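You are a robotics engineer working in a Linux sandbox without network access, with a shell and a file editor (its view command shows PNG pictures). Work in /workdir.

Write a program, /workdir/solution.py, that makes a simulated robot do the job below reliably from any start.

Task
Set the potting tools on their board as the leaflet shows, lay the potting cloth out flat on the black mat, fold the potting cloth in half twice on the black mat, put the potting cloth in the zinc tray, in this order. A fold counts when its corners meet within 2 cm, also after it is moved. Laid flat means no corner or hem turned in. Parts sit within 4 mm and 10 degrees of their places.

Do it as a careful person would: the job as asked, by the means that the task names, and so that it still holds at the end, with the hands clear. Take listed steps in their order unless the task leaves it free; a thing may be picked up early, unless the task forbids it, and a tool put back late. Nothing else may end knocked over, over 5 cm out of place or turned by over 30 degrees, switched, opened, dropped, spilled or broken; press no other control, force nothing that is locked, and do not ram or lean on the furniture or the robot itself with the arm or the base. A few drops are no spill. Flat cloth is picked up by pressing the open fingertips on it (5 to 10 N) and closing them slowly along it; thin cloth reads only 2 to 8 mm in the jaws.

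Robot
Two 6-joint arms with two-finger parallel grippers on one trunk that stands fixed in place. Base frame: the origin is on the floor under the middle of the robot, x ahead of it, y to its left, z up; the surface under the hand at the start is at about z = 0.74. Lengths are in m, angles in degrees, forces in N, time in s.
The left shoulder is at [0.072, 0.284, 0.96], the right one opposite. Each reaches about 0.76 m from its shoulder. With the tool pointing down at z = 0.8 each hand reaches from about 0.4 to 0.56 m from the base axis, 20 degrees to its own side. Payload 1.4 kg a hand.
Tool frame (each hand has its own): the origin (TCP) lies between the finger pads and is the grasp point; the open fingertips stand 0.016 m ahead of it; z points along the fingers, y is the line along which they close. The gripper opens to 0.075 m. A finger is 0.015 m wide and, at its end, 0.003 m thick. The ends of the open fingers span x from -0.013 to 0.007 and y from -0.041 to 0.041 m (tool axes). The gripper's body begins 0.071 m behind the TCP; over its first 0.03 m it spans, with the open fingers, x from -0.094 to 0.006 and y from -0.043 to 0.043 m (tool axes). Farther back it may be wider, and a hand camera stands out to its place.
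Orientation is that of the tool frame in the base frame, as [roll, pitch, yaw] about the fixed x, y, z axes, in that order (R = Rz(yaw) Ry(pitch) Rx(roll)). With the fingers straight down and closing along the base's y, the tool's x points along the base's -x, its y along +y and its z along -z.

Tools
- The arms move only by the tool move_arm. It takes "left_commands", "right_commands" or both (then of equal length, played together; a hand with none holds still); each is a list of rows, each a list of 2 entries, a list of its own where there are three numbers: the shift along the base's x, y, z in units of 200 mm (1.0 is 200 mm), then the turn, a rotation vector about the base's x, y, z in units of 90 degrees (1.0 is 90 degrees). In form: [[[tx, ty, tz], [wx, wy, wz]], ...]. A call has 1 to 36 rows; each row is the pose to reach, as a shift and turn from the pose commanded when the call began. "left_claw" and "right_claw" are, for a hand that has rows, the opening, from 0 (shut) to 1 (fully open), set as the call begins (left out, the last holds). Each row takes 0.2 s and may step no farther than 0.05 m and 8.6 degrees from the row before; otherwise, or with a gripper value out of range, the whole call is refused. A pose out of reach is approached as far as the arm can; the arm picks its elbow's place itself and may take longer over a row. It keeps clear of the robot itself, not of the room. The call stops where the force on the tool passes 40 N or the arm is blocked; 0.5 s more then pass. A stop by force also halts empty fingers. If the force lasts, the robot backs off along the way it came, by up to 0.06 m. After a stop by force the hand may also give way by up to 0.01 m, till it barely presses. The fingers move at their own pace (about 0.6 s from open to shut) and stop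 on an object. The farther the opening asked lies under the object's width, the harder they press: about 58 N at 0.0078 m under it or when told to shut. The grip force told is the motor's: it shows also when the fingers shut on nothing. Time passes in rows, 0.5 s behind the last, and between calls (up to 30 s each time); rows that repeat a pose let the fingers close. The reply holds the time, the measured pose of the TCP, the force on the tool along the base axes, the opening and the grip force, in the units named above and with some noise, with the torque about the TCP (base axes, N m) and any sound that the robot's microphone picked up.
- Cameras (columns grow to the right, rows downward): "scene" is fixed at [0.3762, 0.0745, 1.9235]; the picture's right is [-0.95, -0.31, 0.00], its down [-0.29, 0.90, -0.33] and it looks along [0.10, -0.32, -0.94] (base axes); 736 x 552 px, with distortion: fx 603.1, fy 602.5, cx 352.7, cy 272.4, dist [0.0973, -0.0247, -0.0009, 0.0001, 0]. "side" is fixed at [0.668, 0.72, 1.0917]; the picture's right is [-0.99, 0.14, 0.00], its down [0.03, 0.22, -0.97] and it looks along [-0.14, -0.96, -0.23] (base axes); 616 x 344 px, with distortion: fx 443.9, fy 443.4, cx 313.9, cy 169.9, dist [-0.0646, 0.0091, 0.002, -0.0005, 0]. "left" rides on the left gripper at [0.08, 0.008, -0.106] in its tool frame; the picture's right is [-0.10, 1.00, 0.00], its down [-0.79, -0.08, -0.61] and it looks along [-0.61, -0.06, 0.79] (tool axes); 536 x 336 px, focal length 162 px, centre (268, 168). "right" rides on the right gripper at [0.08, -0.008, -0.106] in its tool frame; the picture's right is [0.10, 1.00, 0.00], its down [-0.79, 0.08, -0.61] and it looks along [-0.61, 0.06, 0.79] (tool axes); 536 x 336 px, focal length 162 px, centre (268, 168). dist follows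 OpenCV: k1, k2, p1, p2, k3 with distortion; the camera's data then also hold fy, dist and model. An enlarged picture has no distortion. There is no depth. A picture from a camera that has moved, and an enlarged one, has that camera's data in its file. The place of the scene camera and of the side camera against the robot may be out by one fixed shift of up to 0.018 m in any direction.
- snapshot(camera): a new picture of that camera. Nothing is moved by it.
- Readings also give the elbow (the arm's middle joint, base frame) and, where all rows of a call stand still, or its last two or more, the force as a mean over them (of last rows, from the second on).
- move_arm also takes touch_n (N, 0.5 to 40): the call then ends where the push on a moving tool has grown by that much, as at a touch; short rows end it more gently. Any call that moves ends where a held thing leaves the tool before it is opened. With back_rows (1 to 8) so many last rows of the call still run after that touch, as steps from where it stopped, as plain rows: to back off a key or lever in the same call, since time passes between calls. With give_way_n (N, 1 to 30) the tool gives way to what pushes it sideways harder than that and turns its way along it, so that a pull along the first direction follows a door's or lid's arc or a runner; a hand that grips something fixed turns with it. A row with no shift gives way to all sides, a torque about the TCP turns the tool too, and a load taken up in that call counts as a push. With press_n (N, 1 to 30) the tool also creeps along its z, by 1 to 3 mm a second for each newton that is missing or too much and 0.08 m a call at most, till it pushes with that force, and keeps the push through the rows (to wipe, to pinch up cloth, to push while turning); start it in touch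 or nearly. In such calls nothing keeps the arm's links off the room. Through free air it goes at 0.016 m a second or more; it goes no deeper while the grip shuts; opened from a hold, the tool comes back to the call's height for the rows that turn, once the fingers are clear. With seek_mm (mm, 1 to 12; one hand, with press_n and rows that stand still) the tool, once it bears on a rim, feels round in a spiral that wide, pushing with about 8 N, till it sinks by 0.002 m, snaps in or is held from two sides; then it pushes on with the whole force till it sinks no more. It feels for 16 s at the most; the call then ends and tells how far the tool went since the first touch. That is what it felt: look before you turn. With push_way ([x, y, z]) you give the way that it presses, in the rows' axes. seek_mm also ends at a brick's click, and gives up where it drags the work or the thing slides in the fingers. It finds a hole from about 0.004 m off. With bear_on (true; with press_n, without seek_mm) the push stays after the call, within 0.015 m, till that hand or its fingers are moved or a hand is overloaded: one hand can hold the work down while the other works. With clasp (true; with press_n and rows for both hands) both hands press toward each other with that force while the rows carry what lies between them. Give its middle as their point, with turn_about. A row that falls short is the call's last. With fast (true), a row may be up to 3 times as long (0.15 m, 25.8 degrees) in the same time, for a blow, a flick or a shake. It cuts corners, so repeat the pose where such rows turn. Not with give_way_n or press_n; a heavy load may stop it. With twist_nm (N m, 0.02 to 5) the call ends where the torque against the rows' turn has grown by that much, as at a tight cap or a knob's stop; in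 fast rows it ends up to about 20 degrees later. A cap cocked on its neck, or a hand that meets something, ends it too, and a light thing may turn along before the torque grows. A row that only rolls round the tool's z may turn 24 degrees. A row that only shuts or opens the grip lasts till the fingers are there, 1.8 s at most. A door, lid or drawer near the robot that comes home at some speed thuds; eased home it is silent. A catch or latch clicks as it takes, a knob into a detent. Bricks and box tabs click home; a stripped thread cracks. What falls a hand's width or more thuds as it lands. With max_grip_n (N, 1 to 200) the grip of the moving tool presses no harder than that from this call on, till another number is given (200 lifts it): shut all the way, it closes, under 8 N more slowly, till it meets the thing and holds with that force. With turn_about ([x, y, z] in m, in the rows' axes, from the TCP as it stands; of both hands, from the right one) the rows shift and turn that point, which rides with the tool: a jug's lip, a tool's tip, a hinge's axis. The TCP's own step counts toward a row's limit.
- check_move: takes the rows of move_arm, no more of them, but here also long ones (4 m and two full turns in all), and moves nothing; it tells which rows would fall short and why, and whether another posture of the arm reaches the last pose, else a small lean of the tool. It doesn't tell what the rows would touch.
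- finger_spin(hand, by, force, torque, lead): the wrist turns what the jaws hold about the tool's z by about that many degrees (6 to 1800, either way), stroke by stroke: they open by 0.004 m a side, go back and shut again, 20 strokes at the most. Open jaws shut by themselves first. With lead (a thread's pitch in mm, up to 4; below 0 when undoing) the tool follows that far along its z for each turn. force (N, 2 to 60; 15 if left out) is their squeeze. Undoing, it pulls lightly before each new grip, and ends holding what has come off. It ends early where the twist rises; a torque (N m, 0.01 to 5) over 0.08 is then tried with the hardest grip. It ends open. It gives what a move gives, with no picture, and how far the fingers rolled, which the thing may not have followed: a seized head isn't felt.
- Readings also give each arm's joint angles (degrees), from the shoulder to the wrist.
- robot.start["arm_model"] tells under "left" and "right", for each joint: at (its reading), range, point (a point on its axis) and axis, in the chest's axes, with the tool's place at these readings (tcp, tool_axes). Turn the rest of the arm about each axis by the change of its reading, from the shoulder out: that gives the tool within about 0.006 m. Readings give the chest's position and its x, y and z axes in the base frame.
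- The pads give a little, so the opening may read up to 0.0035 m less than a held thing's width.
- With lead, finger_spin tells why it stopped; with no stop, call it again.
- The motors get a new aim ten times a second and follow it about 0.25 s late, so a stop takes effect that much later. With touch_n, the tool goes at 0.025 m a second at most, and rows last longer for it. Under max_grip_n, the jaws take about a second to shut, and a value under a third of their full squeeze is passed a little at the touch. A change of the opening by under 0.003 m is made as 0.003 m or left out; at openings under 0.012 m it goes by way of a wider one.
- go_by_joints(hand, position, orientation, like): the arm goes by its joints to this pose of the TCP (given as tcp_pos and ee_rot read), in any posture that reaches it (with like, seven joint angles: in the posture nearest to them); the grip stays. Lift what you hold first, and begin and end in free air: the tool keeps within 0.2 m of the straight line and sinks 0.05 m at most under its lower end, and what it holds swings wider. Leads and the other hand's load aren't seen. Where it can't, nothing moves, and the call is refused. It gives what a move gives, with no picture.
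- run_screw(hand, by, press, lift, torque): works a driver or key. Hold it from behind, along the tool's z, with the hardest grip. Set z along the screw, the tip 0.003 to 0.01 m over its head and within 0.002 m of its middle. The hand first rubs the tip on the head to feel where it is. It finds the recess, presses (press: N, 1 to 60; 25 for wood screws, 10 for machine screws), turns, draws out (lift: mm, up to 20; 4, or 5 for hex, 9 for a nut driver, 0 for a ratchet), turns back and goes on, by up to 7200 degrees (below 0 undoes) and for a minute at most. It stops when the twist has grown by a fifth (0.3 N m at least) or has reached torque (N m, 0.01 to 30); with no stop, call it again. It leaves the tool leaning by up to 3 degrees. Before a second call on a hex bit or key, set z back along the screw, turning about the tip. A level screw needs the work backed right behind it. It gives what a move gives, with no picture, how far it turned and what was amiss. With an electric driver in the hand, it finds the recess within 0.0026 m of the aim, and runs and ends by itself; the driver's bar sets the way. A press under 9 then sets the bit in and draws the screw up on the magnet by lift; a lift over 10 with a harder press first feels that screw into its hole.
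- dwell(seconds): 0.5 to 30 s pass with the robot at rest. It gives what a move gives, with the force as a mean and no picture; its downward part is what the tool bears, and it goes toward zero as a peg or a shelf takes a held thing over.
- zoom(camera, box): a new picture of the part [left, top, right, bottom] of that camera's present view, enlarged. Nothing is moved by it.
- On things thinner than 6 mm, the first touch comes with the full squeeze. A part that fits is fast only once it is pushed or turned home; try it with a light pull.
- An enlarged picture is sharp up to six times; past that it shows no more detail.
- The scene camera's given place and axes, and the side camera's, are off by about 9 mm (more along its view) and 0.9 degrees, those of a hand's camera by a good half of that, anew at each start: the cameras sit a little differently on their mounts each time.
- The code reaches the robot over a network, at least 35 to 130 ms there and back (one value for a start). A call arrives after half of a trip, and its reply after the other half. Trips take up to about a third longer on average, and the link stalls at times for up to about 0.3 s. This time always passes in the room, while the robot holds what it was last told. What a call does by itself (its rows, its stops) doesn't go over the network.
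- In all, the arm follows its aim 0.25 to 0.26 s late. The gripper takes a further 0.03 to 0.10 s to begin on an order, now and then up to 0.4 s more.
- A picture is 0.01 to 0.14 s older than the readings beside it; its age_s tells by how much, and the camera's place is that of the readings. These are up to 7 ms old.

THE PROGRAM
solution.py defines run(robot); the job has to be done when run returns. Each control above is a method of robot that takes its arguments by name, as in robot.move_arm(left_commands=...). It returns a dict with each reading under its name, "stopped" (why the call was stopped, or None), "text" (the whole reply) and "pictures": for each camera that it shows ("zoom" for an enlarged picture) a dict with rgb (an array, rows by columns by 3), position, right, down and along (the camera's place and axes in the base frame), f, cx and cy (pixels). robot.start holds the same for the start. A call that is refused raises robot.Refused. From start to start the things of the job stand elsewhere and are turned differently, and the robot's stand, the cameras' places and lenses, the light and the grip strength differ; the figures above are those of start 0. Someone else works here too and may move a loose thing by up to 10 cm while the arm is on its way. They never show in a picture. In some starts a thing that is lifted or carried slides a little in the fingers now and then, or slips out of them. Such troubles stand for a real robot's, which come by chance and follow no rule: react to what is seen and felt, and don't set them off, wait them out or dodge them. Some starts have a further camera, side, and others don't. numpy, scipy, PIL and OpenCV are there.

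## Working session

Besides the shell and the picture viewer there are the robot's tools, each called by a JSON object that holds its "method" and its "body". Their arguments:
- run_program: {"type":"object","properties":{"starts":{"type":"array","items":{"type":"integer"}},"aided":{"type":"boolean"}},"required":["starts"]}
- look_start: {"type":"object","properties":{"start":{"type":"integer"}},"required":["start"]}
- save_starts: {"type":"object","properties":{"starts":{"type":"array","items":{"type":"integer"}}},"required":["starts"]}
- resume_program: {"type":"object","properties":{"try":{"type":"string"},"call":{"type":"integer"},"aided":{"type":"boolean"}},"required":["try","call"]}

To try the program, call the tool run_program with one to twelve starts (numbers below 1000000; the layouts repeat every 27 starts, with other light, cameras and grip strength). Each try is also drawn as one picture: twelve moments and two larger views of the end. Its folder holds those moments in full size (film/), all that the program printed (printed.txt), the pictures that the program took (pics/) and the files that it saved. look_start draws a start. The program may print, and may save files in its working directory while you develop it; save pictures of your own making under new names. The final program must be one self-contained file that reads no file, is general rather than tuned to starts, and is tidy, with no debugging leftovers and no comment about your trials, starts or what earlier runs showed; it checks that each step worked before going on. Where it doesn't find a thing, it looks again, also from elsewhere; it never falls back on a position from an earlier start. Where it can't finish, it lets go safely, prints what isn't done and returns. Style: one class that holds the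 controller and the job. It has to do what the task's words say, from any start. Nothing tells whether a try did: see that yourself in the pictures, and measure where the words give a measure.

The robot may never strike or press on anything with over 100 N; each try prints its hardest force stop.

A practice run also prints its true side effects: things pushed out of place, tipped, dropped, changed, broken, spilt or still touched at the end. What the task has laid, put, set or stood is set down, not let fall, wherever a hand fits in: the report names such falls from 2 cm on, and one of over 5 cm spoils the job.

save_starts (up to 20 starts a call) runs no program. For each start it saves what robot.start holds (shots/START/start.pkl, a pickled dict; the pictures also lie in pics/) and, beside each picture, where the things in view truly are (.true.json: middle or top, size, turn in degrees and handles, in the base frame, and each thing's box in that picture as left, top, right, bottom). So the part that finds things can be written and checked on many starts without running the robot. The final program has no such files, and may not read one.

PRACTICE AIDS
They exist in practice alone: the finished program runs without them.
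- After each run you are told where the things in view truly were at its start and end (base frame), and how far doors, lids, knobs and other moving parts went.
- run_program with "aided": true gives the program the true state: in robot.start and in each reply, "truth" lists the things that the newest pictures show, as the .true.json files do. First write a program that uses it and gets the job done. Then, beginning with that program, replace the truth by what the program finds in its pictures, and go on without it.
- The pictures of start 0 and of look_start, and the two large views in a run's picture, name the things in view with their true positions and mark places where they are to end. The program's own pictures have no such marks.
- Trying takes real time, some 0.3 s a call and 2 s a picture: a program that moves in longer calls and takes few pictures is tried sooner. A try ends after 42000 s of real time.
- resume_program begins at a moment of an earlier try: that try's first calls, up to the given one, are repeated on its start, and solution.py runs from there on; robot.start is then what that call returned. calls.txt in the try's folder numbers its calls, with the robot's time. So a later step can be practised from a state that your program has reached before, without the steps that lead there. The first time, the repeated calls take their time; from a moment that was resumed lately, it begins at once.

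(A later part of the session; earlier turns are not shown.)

View /workdir/tmp/m.png

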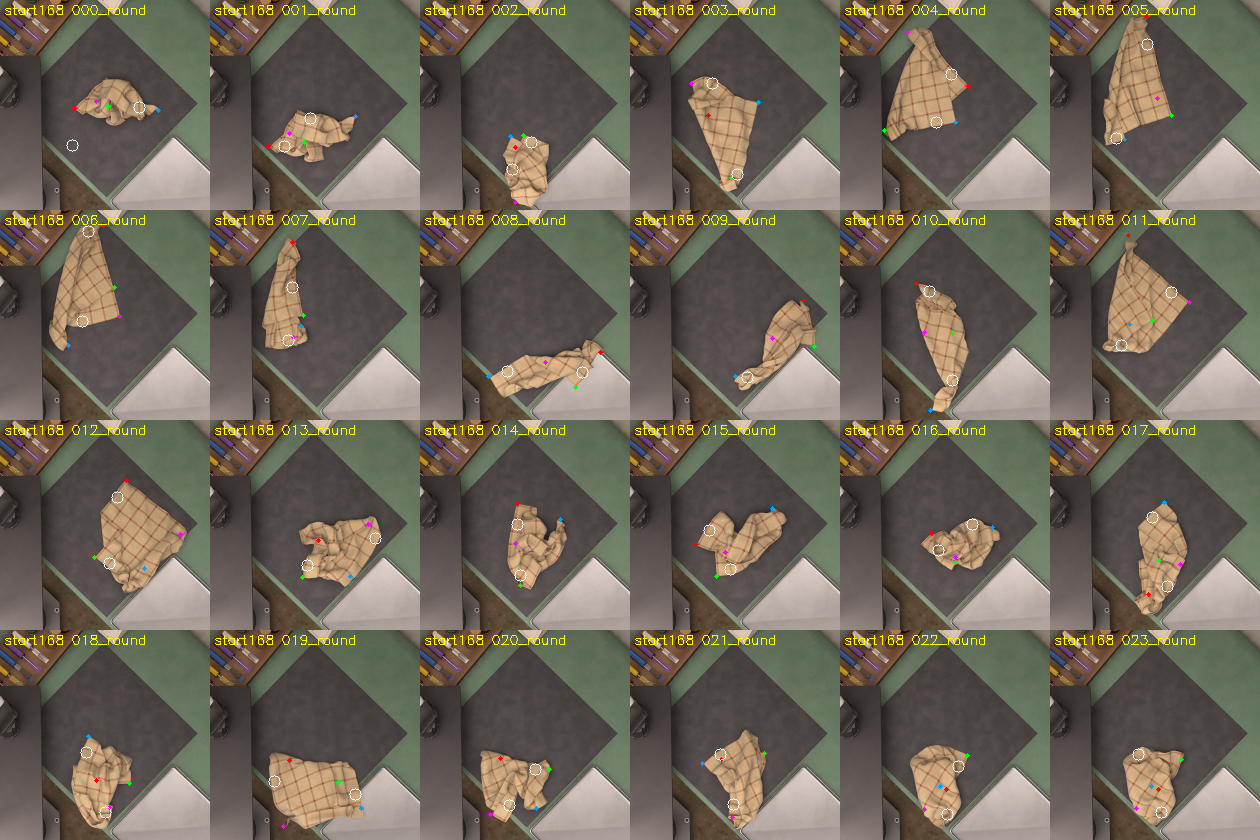

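```bash
cd /workdir && ./cl.sh runs/089_start168 220 | head -150
```

```text
   drag tray left [ 58. -55.  -0.] cost 1.1
   rim 0.0027 [0.1 0.9 0.6]
CHECKPOINT items call 652 clock 928.9
ROUND 000_round share 0.19 {'right': '0.2', 'left': '0.0'} open 0.19 tshort [291, 258, 206, 162] z [1, 1, 1, 28] t 929 n 654
   stroke left [ -57. -129.    0.] 0 
ROUND 001_round share 0.22 {'left': '1.0', 'right': '0.3'} open 0.23 tshort [293, 252, 181, 142] z [1, 1, 6, 9] t 953 n 667
   pinch left lean 16 0.0051 
   [short] 682 proached as far as the arm can: row 2 (row 2: the arm would meet the other arm; short by 0.015 m and 1.0 degrees) right joints allow a turn about the tool's z of: [0.0, -100.0] chest position: [0.0001
   moved right right [-0.  3.] hem 0.0 worth 0.5 cost 1.8
   [short] 690 proached as far as the arm can: row 2 (row 2: the arm would meet the other arm; short by 0.016 m and 1.0 degrees) right joints allow a turn about the tool's z of: [0.0, -100.0] chest position: [0.0001
   moved right right [ 4. -3.] hem 0.0 worth 0.5 cost 20.8
   [short] 701 proached as far as the arm can: row 3 (row 3: the arm would meet the other arm; short by 0.017 m and 1.0 degrees) right joints allow a turn about the tool's z of: [0.0, -100.0] chest position: [0.0001
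   [short] 703 proached as far as the arm can: row 1 (row 1: the arm would meet the other arm; short by 0.038 m and 1.0 degrees) right joints allow a turn about the tool's z of: [0.0, -100.0] chest position: [0.0001
   lay way -84 cost 0.06 4.7 drag 0.07 len 0.36 
ROUND 002_round share 0.20 {'left': '0.6', 'right': '0.0'} open 0.22 tshort [186, 325, 331, 150] z [1, 1, 1, -7] t 1025 n 719
   moved right right [-5.  5.] hem 0.0 worth 0.0 cost 121.9
   lay way -84 cost 0.06 4.3 drag 0.07 len 0.36 
ROUND 003_round share 0.38 {'left': '1.0', 'right': '1.0'} open 0.39 tshort [248, 145, 99, 138] z [1, 31, 1, 26] t 1085 n 746
   lay way 166 cost 0.28 10.5 drag 0.07 len 0.31 
ROUND 004_round share 0.44 {'left': '1.0', 'right': '1.0'} open 0.44 tshort [98, 49, 128, 27] z [1, 24, 1, -1] t 1154 n 781
   lay way 166 cost 0.35 9.4 drag 0.07 len 0.29 
ROUND 005_round share 0.44 {'left': '1.0', 'right': '1.0'} open 0.45 tshort [92, 25, 195, 194] z [-1, 1, 14, 1] t 1228 n 823
   pinch right lean 32 0.0031 
   lay way 166 cost 0.35 10.3 drag 0.07 len 0.29 
ROUND 006_round share 0.42 {'right': '1.0', 'left': '0.3'} open 0.43 tshort [64, 164, 123, 174] z [12, 4, 7, 1] t 1297 n 860
   lay way 166 cost 0.32 8.1 drag 0.07 len 0.32 
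ROUND 007_round share 0.27 {'left': '1.0', 'right': '0.0'} open 0.28 tshort [52, 123, 339, 328] z [1, 2, 6, 21] t 1365 n 895
   [stop] 905 stopped in row 3 (left hand): the held thing left the tool; the comman
   pinch left lean 4 0.0 
   pinch left lean 4 0.0044 
   lay way -74 cost 1.61 14.6 drag 0.0 len 0.34 
ROUND 008_round share 0.25 {'right': '1.0', 'left': '1.0'} open 0.27 tshort [182, 227, 77, 177] z [20, 3, 1, 1] t 1450 n 947
   pinch left lean 16 0.0041 
   lay way -54 cost 0.63 13.6 drag 0.0 len 0.36 
ROUND 009_round share 0.25 {'left': '0.0'} open 0.26 tshort [207, 215, 84, 191] z [4, -1, 1, 18] t 1518 n 981
   lay way -84 cost 0.06 3.7 drag 0.07 len 0.36 
ROUND 010_round share 0.32 {'left': '0.8', 'right': '0.4'} open 0.34 tshort [206, 166, 104, 110] z [4, 1, 0, 1] t 1562 n 1005
   pinch left lean 0 0.0037 
   [stop] 1028 stopped in row 3 (right hand): the held thing left the tool; the comma
   pinch right lean 16 0.0 
   moved right right [ 2. -6.] hem 0.0 worth 0.1 cost 0.2
   pinch right lean 16 0.0031 
   lay way 166 cost 0.29 10.2 drag 0.07 len 0.32 
ROUND 011_round share 0.46 {'left': '1.0', 'right': '0.0'} open 0.47 tshort [66, 72, 295, 158] z [-1, 17, 1, 1] t 1648 n 1058
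   pinch right lean 20 0.0034 
   lay way -44 cost 0.50 9.2 drag 0.0 len 0.37 
ROUND 012_round share 0.51 {'left': '1.0', 'right': '1.0'} open 0.51 tshort [112, 91, 200, 208] z [7, 1, 1, 1] t 1716 n 1095
   [stop] 1121 stopped in row 18 (right hand): the arm was blocked; the commanded pos
   lay way -84 cost 0.36 6.1 drag 0.0 len 0.36 
ROUND 013_round share 0.34 {'right': '1.0', 'left': '1.0'} open 0.34 tshort [192, 235, 210, 188] z [29, 1, 1, 2] t 1793 n 1136
   pinch right lean 28 0.0041 
   [stop] 1160 stopped in row 22 (right hand): the arm was blocked; the commanded pos
   [stop] 1168 stopped in row 8 (left hand): the held thing left the tool; the comman
   lay way -74 cost 0.36 12.2 drag 0.035 len 0.36 
ROUND 014_round share 0.27 {'right': '1.0', 'left': '0.5'} open 0.27 tshort [238, 95, 109, 198] z [1, 1, 1, 24] t 1884 n 1183
   pinch right lean 16 0.0017 
   pinch left lean 12 0.0031 
   [stop] 1210 stopped in row 7 (right hand): the held thing left the tool; the comma
   lay way -84 cost 0.06 3.9 drag 0.07 len 0.36 
   [stop] 1218 stopped in row 11 (left hand): the held thing left the tool; the comma
ROUND 015_round share 0.30 {'left': '1.0', 'right': '0.6'} open 0.30 tshort [271, 246, 72, 155] z [1, 2, 1, 3] t 1950 n 1224
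   [stop] 1251 stopped in row 15 (right hand): the held thing left the tool; the comm
ROUND 016_round share 0.21 {'left': '0.7', 'right': '0.0'} open 0.22 tshort [259, 243, 199, 212] z [1, 29, 1, 18] t 2008 n 1259
   pinch left lean 4 0.0034 
   [stop] 1283 stopped in row 3 (right hand): the held thing left the tool; the comma
   pinch right lean 32 0.0 
   moved right right [-1. 13.] hem 0.0 worth 0.4 cost 1.4
   pinch right lean 40 0.0065 
   [stop] 1300 stopped in row 14 (left hand): the held thing left the tool; the comma
   lay way -84 cost 0.37 4.8 drag 0.0 len 0.36 
ROUND 017_round share 0.32 {'left': '1.0', 'right': '0.7'} open 0.33 tshort [228, 253, 176, 154] z [14, 2, 11, 5] t 2098 n 1314
   [stop] 1342 stopped in row 22 (left hand): the force on the tool passed its limit 
   lay way -84 cost 0.37 9.8 drag 0.0 len 0.36 
ROUND 018_round share 0.28 {'left': '1.0', 'right': '0.4'} open 0.31 tshort [273, 262, 161, 120] z [10, 3, 1, 28] t 2177 n 1357
   [stop] 1380 stopped in row 24 (left hand): the force on the tool passed its limit 
   lay way -84 cost 2.86 30.4 drag 0.0 len 0.37 
ROUND 019_round share 0.41 {'right': '1.0', 'left': '1.0'} open 0.45 tshort [123, 191, 257, 82] z [14, 1, 6, -95] t 2253 n 1396
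   [short] 1409 oached as far as the arm can: row 27 (row 27: the arm would meet the other arm; short by 0.015 m and 2.0 degrees) right_tcp_pos: [0.4983, 0.1117, 0.7859] right_ee_rot: [-170.5, 34.7, -153.1] right_ft_
   [short] 1411 proached as far as the arm can: row 1 (row 1: the arm would meet the other arm; short by 0.016 m and 1.0 degrees) right_tcp_pos: [0.4983, 0.1118, 0.7859] right_ee_rot: [-170.5, 34.7, -153.1] right_ft_
   [short] 1414 proached as far as the arm can: row 1 (row 1: the arm would meet the other arm; short by 0.032 m and 1.0 degrees) right_tcp_pos: [0.4983, 0.1118, 0.7859] right_ee_rot: [-170.5, 34.7, -153.1] right_ft_
   [short] 1417 proached as far as the arm can: row 1 (row 1: the arm would meet the other arm; short by 0.021 m and 5.0 degrees) right_tcp_pos: [0.4983, 0.1118, 0.7859] right_ee_rot: [-170.5, 34.7, -153.1] right_ft_
   lay way -84 cost 0.37 10.0 drag 0.0 len 0.36 
ROUND 020_round share 0.26 {'right': '1.0', 'left': '0.0'} open 0.29 tshort [181, 205, 235, 217] z [9, 6, 1, -7] t 2314 n 1429
   [stop] 1440 stopped in row 3 (right hand): the held thing left the tool; the comma
   pinch right lean 4 0.0 
   moved right right [3. 0.] hem 1.0 worth 1.2 cost 0.0
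   pinch right lean 4 0.0031 
   pinch left lean 28 0.0031 
   [stop] 1469 stopped in row 11 (left hand): the held thing left the tool; the comma
   lay way -84 cost 0.40 11.5 drag 0.0 len 0.36 
ROUND 021_round share 0.29 {'left': '1.0', 'right': '0.9'} open 0.30 tshort [174, 227, 161, 164] z [1, 3, 1, 1] t 2403 n 1483
   pinch right lean 4 0.0048 
   [stop] 1507 stopped in row 20 (left hand): the held thing left the tool; the comma
   lay way -84 cost 0.37 8.4 drag 0.0 len 0.36 
ROUND 022_round share 0.27 {'left': '1.0', 'right': '0.0'} open 0.28 tshort [275, 239, 236, 279] z [1, 3, 1, 10] t 2479 n 1521
   [short] 1536 oached as far as the arm can: row 12 (row 12: the arm would meet the other arm; short by 0.019 m and 4.0 degrees) right joints allow a turn about the tool's z of: [0.0, -30.0] chest position: [0.0001,
   [stop] 1541 stopped in row 7 (left hand): the held thing left the tool; the comman
   lay way -84 cost 0.06 3.3 drag 0.07 len 0.36 
ROUND 023_round share 0.27 {'left': '1.0', 'right': '0.0'} open 0.28 tshort [276, 246, 236, 285] z [1, 1, 1, 2] t 2537 n 1551
CRASH ine 2841, in spread_once
TimeoutError
UNDONE None
END ['[-0.2  1.5 -0.8] -2 tilt 0', '[ 1.4 -1.2 -0.8] -3 tilt 0', '[-0.6 24.7 11.2] 12 tilt 0', '[-0.5  0.8 -0.3] 0 tilt 0', '[ 1.1 -0.1 -0.8] -1 tilt 0', '[ 0.9 -0.4 -0.8] -1 tilt 0', '[-0.6  0.2 -0.8] 0 tilt 0', '[ 2.6 
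```

```bash
cd /workdir && cat src/p_cloth.py
```

```text
    # ------------------------------------------------------------ handling the cloth

    def look_at_cloth(self, name="scene", near=None, half=0.36):
        """The cloth as a camera shows it round the mat or round a place, or None."""
        grid = lift_to(plan_points(self.mat[:2, 3] if near is None else near, half), MAT_Z + 0.002)
        cam = self.zoom_on(name, grid[::len(grid) - 1, ::len(grid) - 1].reshape(-1, 3))
        hidden = cam.covered.astype(np.uint8)
        paint_hull(hidden, cam, apply(self.board, box_corners([0, 0, -0.01], [*BOARD_HALF + 0.003, 0.011])))
        for part in [s for parts in self.item_solids().values() for s in parts]:
            paint_hull(hidden, cam, apply(part.T, box_corners([0, 0, 0], part.half + part.radius * np.array([1, 1, 0]))))
        pixels = project(cam, grid)
        tones, unknown = sample(cam.tones, pixels), (sample(hidden, pixels) > 0) | ~in_view(cam, pixels)
        unknown[[0, -1]] = unknown[:, [0, -1]] = True
        x, y, _ = np.moveaxis(apply(inverse(self.table_frame()), grid), 2, 0)
        unknown |= (x < -MAT_HALF[0] - 0.012) | (np.abs(y) > TABLE_END) | ((x > LEAFLET_FOOT[0]) & (y > LEAFLET_FOOT[1]))
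        on_mat = (np.abs(apply(inverse(self.mat), grid)[..., :2]) < MAT_HALF).all(2)
        bare = on_mat & ~unknown & (tones[..., 0] - tones[..., 1] < 0.13)
        if bare.sum() > 2000:
            tones[..., :2] -= np.median(tones[bare], 0)[:2] - 0.02
        view = cloth_view(grid[0, 0, :2], tones, unknown, near)
        if view: view.rgb = sample(cam.rgb, pixels); view.tones = tones; view.unk = unknown  # DEV
        return view

    def pinch_options(self, hand, point, along, gap, play=0.2, moves=(), height=MAT_Z, tilt=(0, 0, 0)):
        """Tool poses that set both fingertips on the mat, closing about along a heading, and can go on by these moves; and their costs."""
        options = [(off, hand_axes(along + off + side, lean)) for off in np.unique([-play, 0, play])
                   for side in (-math.pi / 2, math.pi / 2) for lean in np.radians(np.arange(-28, 41, 4))]
        T = tip_poses(turn(tilt) @ np.array([R for _, R in options]), lift_to(point, height))
        slack, room = self.pose_quality(hand, T, gap, skip=("table", OTHER[hand]))
        for move in [pose(p=0.05 * UP), *moves]:
            slack = np.minimum(slack, self.angles_for(hand, move @ T)[1])
        return T, (3 * np.abs([off for off, _ in options]) + 4 * (1 + T[:, 2, 2]) + 4 * np.maximum(0.25 - slack, 0)
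                   + 60 * np.maximum(0.025 - room, 0) + 50 * ((slack < 0.03) | (room < 0.006)))

    def pinch_pair(self, points, along, gap, play=0.0):
        """Poses for both hands to pinch at their points side by side, and their cost."""
        (A, a), (B, b) = (self.pinch_options(h, points[h], along[h], gap, play) for h in HANDS)
        i, k = np.unravel_index(np.argsort(a[:, None] + b, axis=None)[:1300], (len(a), len(b)))
        cost = a[i] + b[k]
        if cost[0] < 50:
            cost += 2 * crowding(self.arms_apart({"left": A[i], "right": B[k]}, gap))
        return {"left": A[i[cost.argmin()]], "right": B[k[cost.argmin()]]}, float(cost.min())

    def work_jaws(self, hands, gap, rows=1, **options):
        """Sets the opening while the arms keep their aim."""
        call = {}
        for h in hands:
            call[h + "_commands"], call[h + "_claw"] = [[[0, 0, 0], [0, 0, 0]]] * rows, min(1.0, gap / FULL_GAP)
        self.reading = self.robot.move_arm(**call, **options)
        for h in hands:
            self.aim_lost[h] = bool(self.aim_lost[h] or self.reading["stopped"] or "press_n" in options)

    def push(self, hands, force):
        """Options of a move that keep the fingertips pressed straight down."""
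        return {"press_n": force, "push_way": unit(sum(unit(give(h, self.motor_angles(h))[1]) for h in hands)).tolist()}

    def touch_down(self, poses, gap, force, within=0.01):
        """Sets the open fingertips on the cloth, this near their places along the closing line, and presses; tells whether they got there."""
        aims = dict(poses)
        for _ in range(3):
            if self.follow({h: [shifted(T, z * UP) for z in (0.027, 0.02, 0.014)] for h, T in aims.items()}, 0.025):
                return False
            if max(self.settle(h, shifted(T, 0.014 * UP), 0.0015, 2) for h, T in aims.items()) > 0.015:
                return False
            self.follow({h: [shifted(T, 0.001 * UP)] for h, T in aims.items()}, 0.006, free=False, still=1)
            misses = {h: (self.tip(h) - apply(poses[h], FINGERTIP)) * [1, 1, 0] for h in aims}
            aims = {h: shifted(T, -0.7 * misses[h]) for h, T in aims.items() if abs(misses[h] @ T[:3, 1]) > within}
            if not aims:
                break
            log('   again', {h: np.round(misses[h] * 1e3, 1) for h in aims})  # DEV
        self.press(poses, gap, force)
        return True

    def press(self, poses, gap, force):
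        """Presses down the fingertips that stand at these poses."""
        self.trail = [{h: self.tip(h) for h in poses}]  # DEV
        angles = {h: self.angles_for(h, shifted(self.where(h), np.clip(T[2, 3] - 0.001 - self.where(h)[2, 3], -0.004, 0) * UP))[0] for h, T in poses.items()}
        self.play({h: [q + force * give(h, q)[0]] for h, q in angles.items()})
        self.work_jaws(poses, gap, 2, **self.push(poses, force))
        self.trail.append({h: self.tip(h) for h in poses})  # DEV

    def gather(self, hands):
        """Shuts the pressing fingers slowly along the cloth."""
        for grip in (6, 25):
            self.work_jaws(hands, 0, max_grip_n=grip, **self.push(hands, PINCH_FORCE))

    def pinch(self, poses, gap, lift=0.025, within=0.01):
        """Pinches the cloth up with one or both hands; tells whether they hold it."""
        if not self.touch_down(poses, gap, PINCH_FORCE, within):
            return False
        self.gather(poses)
        self.trail.append({h: self.tip(h) for h in poses})  # DEV
        if lift:
            self.follow({h: [shifted(self.where(h), lift * UP)] for h in poses}, 0.015)
        for h, T in poses.items(): log('   pinch', h, 'lean', round(np.degrees(np.arccos(-T[2, 2]))), self.gap(h), np.round((np.array([t[h] for t in self.trail]) - apply(T, FINGERTIP)) * 1e3).astype(int).tolist())  # DEV
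        return all(map(self.holds_cloth, poses))

    def stroke(self, hand, T, by, gap, swing=0.0):
        """Presses the fingertips on the cloth and draws it along the mat, turning it as well; they go on by what they still lack."""
        if self.travel(hand, shifted(T, 0.05 * UP), gap, still=0) or not self.touch_down({hand: T}, gap, 3):
            return
        axes, start, by = self.where(hand)[:3, :3], self.tip(hand), lift_to(by, 0.0)
        self.aim[hand], done, wanted = self.motor_angles(hand), np.zeros(4), np.r_[by - min(0.006, norm(by)) * unit(by), swing]
        for _ in range(3):
            count = math.ceil(max(norm((wanted - done)[:3]) / 0.01 + 0.4, abs(wanted[3] - done[3]) / 0.07))
            steps = np.linspace(done, wanted, count + 1)[1:]
            path = tip_poses(np.array([turn(angle * UP) @ axes for angle in steps[:, 3]]), start + steps[:, :3])
            stopped, rest = self.play({hand: list(self.angles_for(hand, path)[0])}, **self.push([hand], 3)), start + by - self.tip(hand)
            self.trail.append({hand: self.tip(hand)})  # DEV
            if stopped or rest @ unit(by) < 0.007:
                break
            done, wanted = wanted, wanted + np.r_[0.9 * rest[:2], 0, 0]
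        self.follow({hand: [shifted(self.where(hand), 0.05 * UP)]}, 0.02, still=0)
        log('   stroke', hand, np.round(by * 1e3), round(np.degrees(swing)), np.round((np.array([t[hand] for t in self.trail[1:]]) - apply(T, FINGERTIP)) * 1e3).astype(int).tolist())  # DEV

    def holds_cloth(self, hand):
        return ONE_LAYER < self.gap(hand) < 0.03

    def cloth_shift(self, hand, view, point):
        """How far the cloth round a point lies from where a view showed it, as a hand's camera sees it; None if it is not that cloth."""
        near = self.look_at_cloth(hand, point, 0.06)
        if near is None:
            return None
        known = (near.unknown == 0).astype(np.float32)
        wider = plan_sample(view, view.red, plan_points(point, 0.082))
        scores = np.nan_to_num(cv2.matchTemplate(wider, near.red, cv2.TM_CCOEFF_NORMED, mask=known), posinf=0, neginf=0)
        scores = cv2.resize(scores, None, fx=4, fy=4, interpolation=cv2.INTER_CUBIC)
        shift = 0.022 - ((np.array(cv2.minMaxLoc(scores)[3]) + 0.5) / 4 - 0.5) * PLAN_STEP
        log('   shift', hand, np.round(shift * 1e3, 1), '%.2f' % scores.max(), 'known %.2f' % known.mean()); dev_near(self, near, view, point)  # DEV
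        return shift if scores.max() > 0.6 and np.abs(shift).max() < 0.021 else None

    def let_go(self, hands, gap=0.04):
        self.work_jaws(hands, gap)
        self.follow({h: [shifted(self.where(h), 0.07 * UP)] for h in hands}, 0.025, still=0)

    def stretch(self, longest):
        """Draws the hands apart until the cloth between them is taut; gives the length that it has between them."""
        poses = {h: self.where(h) for h in HANDS}
        span = self.tip("left") - self.tip("right")
        wanted = reached = norm(span)
        while wanted < longest and wanted - reached < 0.02 and all(map(self.holds_cloth, HANDS)):
            wanted += 0.03
            self.follow({h: [shifted(poses[h], SIDE[h] * unit(span) * (wanted - norm(span)) / 2)] for h in HANDS}, 0.02, free=False)
            reached = norm(self.tip("left") - self.tip("right"))
        log('   stretch %.3f -> %.3f %.3f' % (norm(span), wanted, reached), self.gap('left'), self.gap('right'))  # DEV
        return reached - 0.6 * (wanted - reached)

    # ------------------------------------------------------------ laying the cloth down

    def ground_costs(self):
        """Maps of the places round the mat: how unfit each is for the cloth, and the room that a hand and a hem have there."""
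        grid = box_grid(self.mat[:2, 3], (0.6, 0.6), 0.01, MAT_Z + 0.008)
        parts = self.furniture()
        tall = [s for group in self.item_solids().values() for s in group if s.half[2] > 0.015]

        def away(solids, z=0.0):
            return np.min([distance_to(s, grid + z * UP) for s in solids] + [np.ones(len(grid))], 0)

        def within(distance, margin):
            return np.clip(1 - distance / margin, 0, 1)

        off_mat, tray = distance_to(solid(self.mat, (*MAT_HALF, 0.1)), grid), [solid(self.tray, (*TRAY_HALF, TRAY_RIM))]
        platform = away([solid(pose(p=PLATFORM[0]), PLATFORM[1] + [0, 0, 0.1])])
        front = apply(inverse(self.table_frame()), grid)[:, 0] + MAT_HALF[0] + 0.012
        cost = (np.clip(off_mat / 0.015 + 0.5, 0, 1) + 8 * np.maximum(off_mat, 0) + 6 * within(away(tray), 0.015)
                + 15 * within(away(parts["board"]), 0.02) + 15 * within(away(tall), 0.06) + 6 * within(platform, 0.02)
                + 6 * within(away(parts["leaflet"], 0.03), 0.02) + 4 * within(front, 0.01))
        room = np.min([away(tray + parts["board"]), away(tall) - 0.03, platform - 0.02, front + 0.01], 0)
        free = np.min([away(tray + parts["board"]), away(tall) - 0.03, away(parts["leaflet"], 0.03), front + 0.045], 0)
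        return NS(origin=grid[0, :2], cost=cost.reshape(121, 121), room=room.reshape(121, 121), free=free.reshape(121, 121))

    def lay_options(self, hands, span, outline, drag, central=False):
        """Places to lay the cloth, best first. The hands end a span apart; outline(s) is the cloth's half width s behind them."""
        ground, (behind, widths) = self.ground_costs(), np.array(outline).T
        s = np.linspace(behind[0], behind[-1], 13)
        shape = np.array([(-b, w * k) for b, w in zip(s, np.interp(s, behind, widths)) for k in np.linspace(-1, 1, 13)])
        trail = shape[-13:] - [drag, 0]
        middles = box_grid(self.mat[:2, 3], (0.15, 0.15), 0.01)[:, :2]
        options = []
        for way in heading(self.mat[:, 0]) + np.radians(np.arange(0, 360, 10)):
            m = direction(way)
            axes, fronts = np.array([m, across(m)]), middles + m * behind[-1] / 2
            aim = self.mat[:2, 3] + 0.015 * m if central else [self.mat[0, 3] - 0.02, 0.0]
            common = (map_value(ground, ground.cost, fronts[:, None] + shape @ axes).mean(1)
                      + 0.04 * map_value(ground, ground.cost, fronts[:, None] + trail @ axes).mean(1)
                      + 0.3 * np.abs(middles - aim).sum(1))
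            for side in (1, -1) if len(hands) == 2 else (0,):
                if side * m[0] < -0.2:
                    continue
                cost, ends = common + abs(side) * (1 - side * m[0]) * (0.5 - 0.4 * side * m[0]), {}
                for h in hands:
                    ends[h] = fronts + side * SIDE[h] * across(m) * span / 2
                    last, first = (np.linalg.norm(p - SHOULDER[h][:2], axis=1) for p in (ends[h], ends[h] - m * behind[-1]))
                    cost = cost + (4 * np.maximum(last - 0.63, 0) + 20 * np.maximum(last - 0.68, 0) + 6 * np.maximum(0.2 - last, 0)
                                   + 3 * np.maximum(first - 0.63, 0) + 20 * np.maximum(first - 0.72, 0) + 6 * np.maximum(0.19 - first, 0)
                                   + 12 * np.maximum(0.03 - map_value(ground, ground.room, ends[h]), 0))
                k = cost.argmin()
                options.append(NS(cost=float(cost[k]), way=m, side=side, ends={h: ends[h][k] for h in hands}))
        return sorted(options, key=lambda o: o.cost)

    def lay_down(self, options, length, grips):
        """Trails the hanging cloth of this length onto the mat at the first place that the arms can serve; gives that place."""
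        starts, platform = {h: self.where(h) for h in grips}, solid(pose(p=PLATFORM[0]), PLATFORM[1] + [0, 0, 1])
        for option, drag in [(o, d) for o in options[:4] for d in (0.07, 0.035, 0.0)] + [(o, 0.0) for o in options[4:12]]:
            steps = [(-length - drag - 0.015, length + 0.035, 0, 0), (-length - drag + 0.125, length - 0.04, 0, 0), *LANDING]
            routes, axes, aside = {}, {}, across(option.way)
            for h, grip in grips.items():
                upright = turn(UP * (heading(-option.way) - grip.inward)) @ grip.pose[:3, :3]
                routes[h] = [lift_to(option.ends[h] + s * option.way + pull * option.side * SIDE[h] * aside, MAT_Z + z) for s, z, pull, _ in steps]
                axes[h] = [turn(-tilt * lift_to(aside, 0.0)) @ upright for *_, tilt in steps]
            if any(distance_to(platform, route[0]) < 0.025 for route in routes.values()):
                continue
            plans, cost = self.plan_routes(starts, routes, axes)
            if cost < 50 and self.passable(plans):
                log('   lay', 'way %.0f' % np.degrees(heading(option.way)), 'cost %.2f %.1f' % (option.cost, cost), 'drag', drag, 'len %.2f' % length, list(option.ends.values()))  # DEV
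                self.follow(plans, 0.03, free=False)
< truncated lines 218-318 >
...HALF_SIDE)], 0.07)[0]
        line = first.ends["left"] - first.ends["right"]
        over = (first.ends["left"] + first.ends["right"]) / 2 - 0.18 * first.way
        up = {h: np.r_[self.tip(h)[:2] + 0.3 * (view.middle - middle), MAT_Z + 0.16] for h in HANDS}
        high = {h: np.r_[over + SIDE[h] * unit(line) * max(width, min(width + 0.04, 0.2)) / 2, MAT_Z + 0.41] for h in HANDS}
        swing = turn([0, 0, wrap(heading(line) - heading(span))])
        if not self.carry({h: [up[h], high[h]] for h in HANDS}, {h: [held[h].pose[:3, :3], swing @ held[h].pose[:3, :3]] for h in HANDS}):
            log('   NO LIFT')  # DEV
            return None
        width = self.stretch(0.47)
        if not all(map(self.holds_cloth, HANDS)):
            return None
        dev_hang(self)  # DEV
        length = float(np.interp(width, [0.2, 0.3, 0.37, 0.43], [0.39, 0.33, 0.315, 0.29]))
        outline = [(-0.02, width / 2 + 0.02), (length, min(width / 2 + 0.05, HALF_SIDE))]
        options = sorted(self.lay_options(HANDS, width, outline, 0.07, 0.32 < width < 0.38), key=lambda o: o.cost + 1.0 * (o.side * body < -0.04))
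        log('   flip', round(body, 3), options[0].side)  # DEV
        for side in (options[0].side, -options[0].side):
            for h in HANDS:
                held[h].inward = heading(span) + side * math.pi / 2
            laid = self.lay_down([o for o in options if o.side == side], length, held)
            if laid:
                return laid
        return None

    def put_down(self, gap=0.04):
        """Brings whatever cloth the hands still hold down to the mat, and lets go."""
        hands = [h for h in HANDS if self.gap(h) < 0.03 and not self.parked(h)]
        for _ in range(3):
            high = [h for h in hands if self.holds_cloth(h) and self.tip(h)[2] > MAT_Z + 0.03]
            if high:
                inward = self.mat[:2, 3] - np.mean([self.tip(h)[:2] for h in high], 0)
                log('   put down', high)  # DEV
                any(self.carry({h: [np.r_[self.tip(h)[:2] + s * inward, MAT_Z + 0.015]] for h in high}, free=False) for s in (0.7, 1.0, 0.3, 0.0))
        if hands:
            self.let_go(hands, gap)

    def fetch_edge(self, grips):
        """Strokes a spot that is to be held but lies too far off nearer; tells whether it did."""
        return any(norm(grip.point - grip.spot) > 0 and self.draw_cloth(grip.spot + 0.008 * across(grip.along), grip.point - grip.spot, gap=0.035)
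                   for grip in grips.values())

    def spread_once(self, view, grips, overturn):
        """Takes the cloth by its edge, with both hands or one, and lays it down anew; gives the way that its free side trails."""
        held = {}
        for hand in grips:
            grip = self.take_edge(hand, grips[hand])
            if grip is not None:
                held[hand] = grip
                if len(held) < len(grips):
                    self.carry({hand: [self.tip(hand) + lift_to(0.015 * unit(grips[OTHER[hand]].point - grip.point), 0.0)]}, still=0)
        laid = self.lay_from_both_hands(view, held, overturn) if len(held) == 2 else None
        holding = [h for h in held if self.holds_cloth(h)]
        if len(holding) == 1 and (self.tip(holding[0])[2] > MAT_Z + 0.08 or view.share < 0.5 or len(grips) == 1):
            self.work_jaws([OTHER[holding[0]]], PINCH_GAP)
            self.park([OTHER[holding[0]]])
            laid = self.lay_from_one_hand(holding[0], held[holding[0]])
        self.put_down()
        return -laid.way if laid else np.zeros(2)

    # ------------------------------------------------------------ smoothing the cloth

    def cloth_in_sight(self):
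        """The cloth, wherever it lies on the table, as the scene camera shows it or else a hand's; or None."""
        self.park()
        self.track_furniture(self.picture("scene"))
        looks = [("scene", middle) for middle in (None, *apply(self.table_frame(), [[0, 0.4, 0], [0, -0.4, 0]])[:, :2])]
        for camera, middle in itertools.chain(looks, ((hand, None) for hand in self.lookouts())):
            view = self.look_at_cloth(camera, middle)
            if view is not None and view.share > 0.08:
                cut_off = view.mask[[3, -4]].any() or view.mask[:, [3, -4]].any()
                return cut_off and self.look_at_cloth(camera, view.middle) or view
        return None

    def crease_trouble(self):
        """For shifts and turns of the outspread cloth from the mat's pose: how hard it is for both hands to pinch a crease there or close by."""
        ticks, costs = (np.linspace(-0.06, 0.06, 7),) * 2 + (np.linspace(-0.2, 0.2, 5),), []
        for *by, swing in itertools.product(*ticks):
            ways = [u for u in map(direction, heading(self.mat[:, 0]) + swing + np.arange(4) * math.pi / 2) if u[1] > 0.3]
            costs.append(min(self.pinch_pair({h: self.mat[:2, 3] + by + SIDE[h] * (HALF_SIDE - HEM_INSET) * u for h in HANDS},
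                                             dict.fromkeys(HANDS, heading(across(u))), FOLD_GAP)[1] for u in ways))
        trouble = ndimage.uniform_filter(np.clip(np.reshape(costs, (7, 7, 5)) - 1.2, 0, 3), (3, 3, 1), mode="nearest")
        return interpolate.RegularGridInterpolator(ticks, trouble, bounds_error=False, fill_value=3.0)

    def best_square(self, corners):
        """The corners of the nearest good place on the mat for the outspread cloth."""
        ground, middle = self.ground_costs(), corners.mean(0)
        yaw = heading(sum(direction(heading(c - middle) - k * math.pi / 2) for k, c in enumerate(corners)))
        middles, options = box_grid(self.mat[:2, 3], (0.08, 0.08), 0.008)[:, :2], []
        for swing in np.radians(np.arange(-44, 45, 4)):
            askew = (yaw + swing - heading(self.mat[:, 0])) % (math.pi / 2) - math.pi / 4
            overhang = np.abs((middles - self.mat[:2, 3]) @ self.mat[:2, :2]).max(1) + HALF_SIDE * (1 + abs(askew)) - MAT_HALF[0]
            cost = (8 * self.footprint_costs(ground, middles, direction(yaw + swing + math.pi / 4), (HALF_SIDE + 0.01,) * 2)
                    + 3 * self.crease_trouble(lift_to(middles - self.mat[:2, 3], askew)) + 50 * np.maximum(overhang, 0)
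                    + np.linalg.norm(middles - middle, axis=1) + 0.2 * abs(swing) + 4 * np.maximum(middles[:, 0] - 0.5, 0))
            options.append((cost.min(), middles[cost.argmin()], yaw + swing))
        _, middle, yaw = min(options, key=lambda o: o[0])
        return np.array([middle + CLOTH_SIDE / math.sqrt(2) * direction(yaw + k * math.pi / 2) for k in range(4)])

    def draw_cloth(self, point, by, swing=0.0, gap=STROKE_GAP, height=MAT_Z):
        """Strokes the cloth from a point by a shift and a turn, with the hand that is best for it; tells whether one could."""
        options, moves = [], [flat_pose(*point + s * by, 0.0, s * swing) @ pose(p=-lift_to(point, 0.0)) for s in (0.5, 1.0)]
        for hand, off in itertools.product(HANDS, (0.0, 0.4, -0.4, 0.8, -0.8, 1.2, -1.2)):
            T, cost = self.pinch_options(hand, point, heading(point - SHOULDER[hand][:2]) + math.pi / 2 + off, gap, 0.0, moves, height)
            _, room = self.pose_quality(hand, np.array(moves) @ T[cost.argmin()], gap, ("table", OTHER[hand]))
            options.append((cost.min() + 0.1 * abs(off) + norm(point - SHOULDER[hand][:2]) + 50 * (room.min() < 0.006), hand, T[cost.argmin()]))
        cost, hand, T = min(options, key=lambda o: o[0])
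        if cost < 50:
            self.stroke(hand, T, by, gap, swing)
        return cost < 50

    def unroll(self, state, side, hemmed):
        """Draws the cloth away from a side that is pleated, or rolled under if its hem does not show; tells whether a hand could."""
        a, b, shorts = state.corners[side - 2], state.corners[side - 1], np.maximum(state.short[[side - 3, side - 1]], 0.006)
        ground, out, run = self.ground_costs(), across(unit(a - b)), min((0.015 if hemmed else 0.045) + 1.1 * shorts.max(), 0.135)
        edge, hem = a + (b - a) * (0.2 + 0.6 * shorts[1] / shorts.sum()), np.linspace(a, b, 20)
        ways = sorted((direction(heading(out) + off) for off in (0.0, 0.25, -0.25)),
                      key=lambda way: self.footprint_costs(ground, (a + b) / 2 - HALF_SIDE * out + run * way, out, (HALF_SIDE,) * 2) - 3 * way @ out)
        strokes = [(edge - inset * out, part * run * way) for part in (1.0, 0.75) for inset in (0.035, 0.06, 0.09, 0.12) for way in ways
                   if map_value(ground, ground.free, hem + (part * run - 0.01) * way).min() > 0]
        return any(map_value(ground, ground.room, point + by) > 0.035 and self.draw_cloth(point, by, gap=WIDE_GAP) for point, by in strokes)

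    def draw_corner(self, state, goal, worn):
        """Strokes the corner outward that most needs it, and has been least worn by strokes; gives the wear after that."""
        out = np.array([unit(c - goal.mean(0)) for c in goal])
        hidden = np.maximum(state.missing, np.maximum(state.notches, np.roll(state.notches, 1)))
        short = np.maximum(state.short, 0)
        need = (np.roll(hidden, 2) + 0.5 * hidden + 0.4 * np.maximum(state.slack, 0) + 0.3 * (short + np.roll(short, 1))
                + 0.5 * ((goal - state.corners) * out).sum(1))
        for k in np.argsort(-(need + 0.01) * 0.45 ** worn[state.ranks]):
            by = goal[k] - state.corners[k] + out[k] * min(0.008 + 1.5 * hidden[k - 2], 0.05)
            outward = float(np.clip(by @ out[k], 0.016, 0.08))
            by = outward * out[k] + np.clip(by @ across(out[k]), -outward, outward) * across(out[k])
            point = state.corners[k] - out[k] * (0.036 + state.missing[k])
            if (state.missing[k] < 0.008 or k == state.missing.argmin()) and self.draw_cloth(point, by):
                return 0.7 * worn + (np.arange(4) == state.ranks[k])
        return worn

    def iron_corner(self, state, k):
        """Sweeps a fingertip outward under a corner that is turned in on top, and presses that flat; tells whether a hand could."""
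        out = unit(state.corners[k] - state.middle)
        point, back = state.corners[k] - out * (0.007 + WIDE_GAP / 2), pose(p=lift_to(-out * max(0.065, 2 * state.missing[k] + 0.005), 0.0))
        options = {h: self.pinch_options(h, point, heading(out), WIDE_GAP, 0.5, [back]) for h in HANDS}
        hand = min(HANDS, key=lambda h: options[h][1].min())
        T = options[hand][0][options[hand][1].argmin()]
        T = shifted(T, (lift_to(out, 0.0) - T[:3, 1] * np.sign(T[:2, 1] @ out)) * WIDE_GAP / 2)
        log('   iron', hand, k, '%.1f' % options[hand][1].min())  # DEV
        if options[hand][1].min() >= 50 or self.travel(hand, shifted(back @ T, 0.05 * UP), WIDE_GAP):
            return False
        for goal, step in ((shifted(back @ T, 0.006 * UP), 0.02), (shifted(T, 0.005 * UP), 0.012)):
            self.follow({hand: [shifted(goal, 0.0015 * UP)]}, step)
            self.settle(hand, goal, 0.002, 2)
        self.follow({hand: [shifted(T, 0.001 * UP)]}, 0.006, free=False)
        self.press({hand: T}, WIDE_GAP, PINCH_FORCE)
        self.let_go([hand], WIDE_GAP)
        return True

    def smooth(self, trailing, strokes):
        """Strokes the cloth outward until it lies square on the mat, or gets no better.

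        Gives the last view of it, its state, and whether a side had to be unrolled."""
        worn, ironed, unironed, whole, least, pulls = np.zeros(4), np.zeros(4), np.zeros(4), np.zeros(4, bool), [], 0
        for count in range(strokes + 1):
            view = self.cloth_in_sight()
            state = view and squareness(view, heading(self.mat[:, 0]), whole, unironed)
            if not state or not state.outspread or count == strokes:
                break
            whole[state.ranks] = state.missing < FLAT_FLAW
            goal, rolled = self.best_square(state.corners), rolled_side(view, state, trailing)
            astray = np.linalg.norm(goal - state.corners, axis=1).max()
            dev_smooth(self, view, state, astray)  # DEV
            least.append(min(least[-1:] + [max(state.flaw, 0.3 * astray)]))
            if state.flaw < FLAT_FLAW + 0.0002 * count and astray < 0.018 + 0.003 * count and self.first_grips(view):
                break
            if rolled and pulls < 4 and self.unroll(state, *rolled):
                pulls, trailing = pulls + 1, unit(state.corners[rolled[0]] - state.corners[rolled[0] - 1])
            elif state.short.max() > 0.05 or (count > 4 and least[-1] > 0.85 * least[-6] and state.flaw > 1.4 * FLAT_FLAW):
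                break
            else:
                turned_in = state.missing * (np.roll(worn[state.ranks], 2) + ironed[state.ranks] + (count > 5) > 0.4) * (state.short.max() < 0.025)
                k = turned_in.argmax()
                if turned_in[k] > 2 * FLAT_FLAW and ironed[state.ranks[k]] > 1:
                    break
                if turned_in[k] > FLAT_FLAW and ironed[state.ranks[k]] < 2 and self.iron_corner(state, k):
                    ironed[state.ranks[k]] += 1
                    unironed[state.ranks[k]] = max(unironed[state.ranks[k]], turned_in[k])
                else:
                    worn = self.draw_corner(state, goal, worn)
        return view, state, pulls > 0

    def lay_flat(self):
        """Lays the cloth out until it lies flat on the mat; gives the view of it, or None.

        A corner or hem that stays turned under can only be ironed out from above, so the cloth is then turned over."""
        rng, trailing, self.heap = np.random.default_rng(int(self.reading["clock"])), np.zeros(2), []
        stalled, widest, turns, tucked, overturn = 0, 0.0, 0, 0, False
        for _ in self.spreads:
            view, state, pulled = self.smooth(trailing, 0 if overturn else 20)
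            if view is None:
                continue
            overhang = distance_to(solid(self.mat, (*MAT_HALF, 0.1)), lift_to(state.corners, MAT_Z)).max()
            if state.outspread and state.flaw < FLAT_FLAW * min(1.4 + 0.3 * turns, 2.3) and overhang < 0.04 and self.first_grips(view):
                return view
            tucked = 0 if overturn else tucked + (pulled and view.share > 0.6)
            overturn = tucked > 1 or (not overturn and view.share > 0.93 and state.missing.max() > max(1.4 * FLAT_FLAW, state.short.max()))
            changed = stalled == 5 or not widest - 0.25 < view.share < min(widest + 0.04, 0.9)
            stalled, widest = (0, view.share) if changed else (stalled + 1, widest)
            for fetching in (3, 8, 50):
                grips = self.choose_grips(view, trailing, rng, 0.03 + 0.07 * stalled, fetching, stalled < 5 or view.share > 0.68)
                dev_round(self, view, grips); overturn and log('   OVERTURN')  # DEV
                if grips and not self.fetch_edge(grips):
                    trailing, turns = self.spread_once(view, grips, overturn), turns + overturn
                    break
                view = self.cloth_in_sight() or view
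        return None
```

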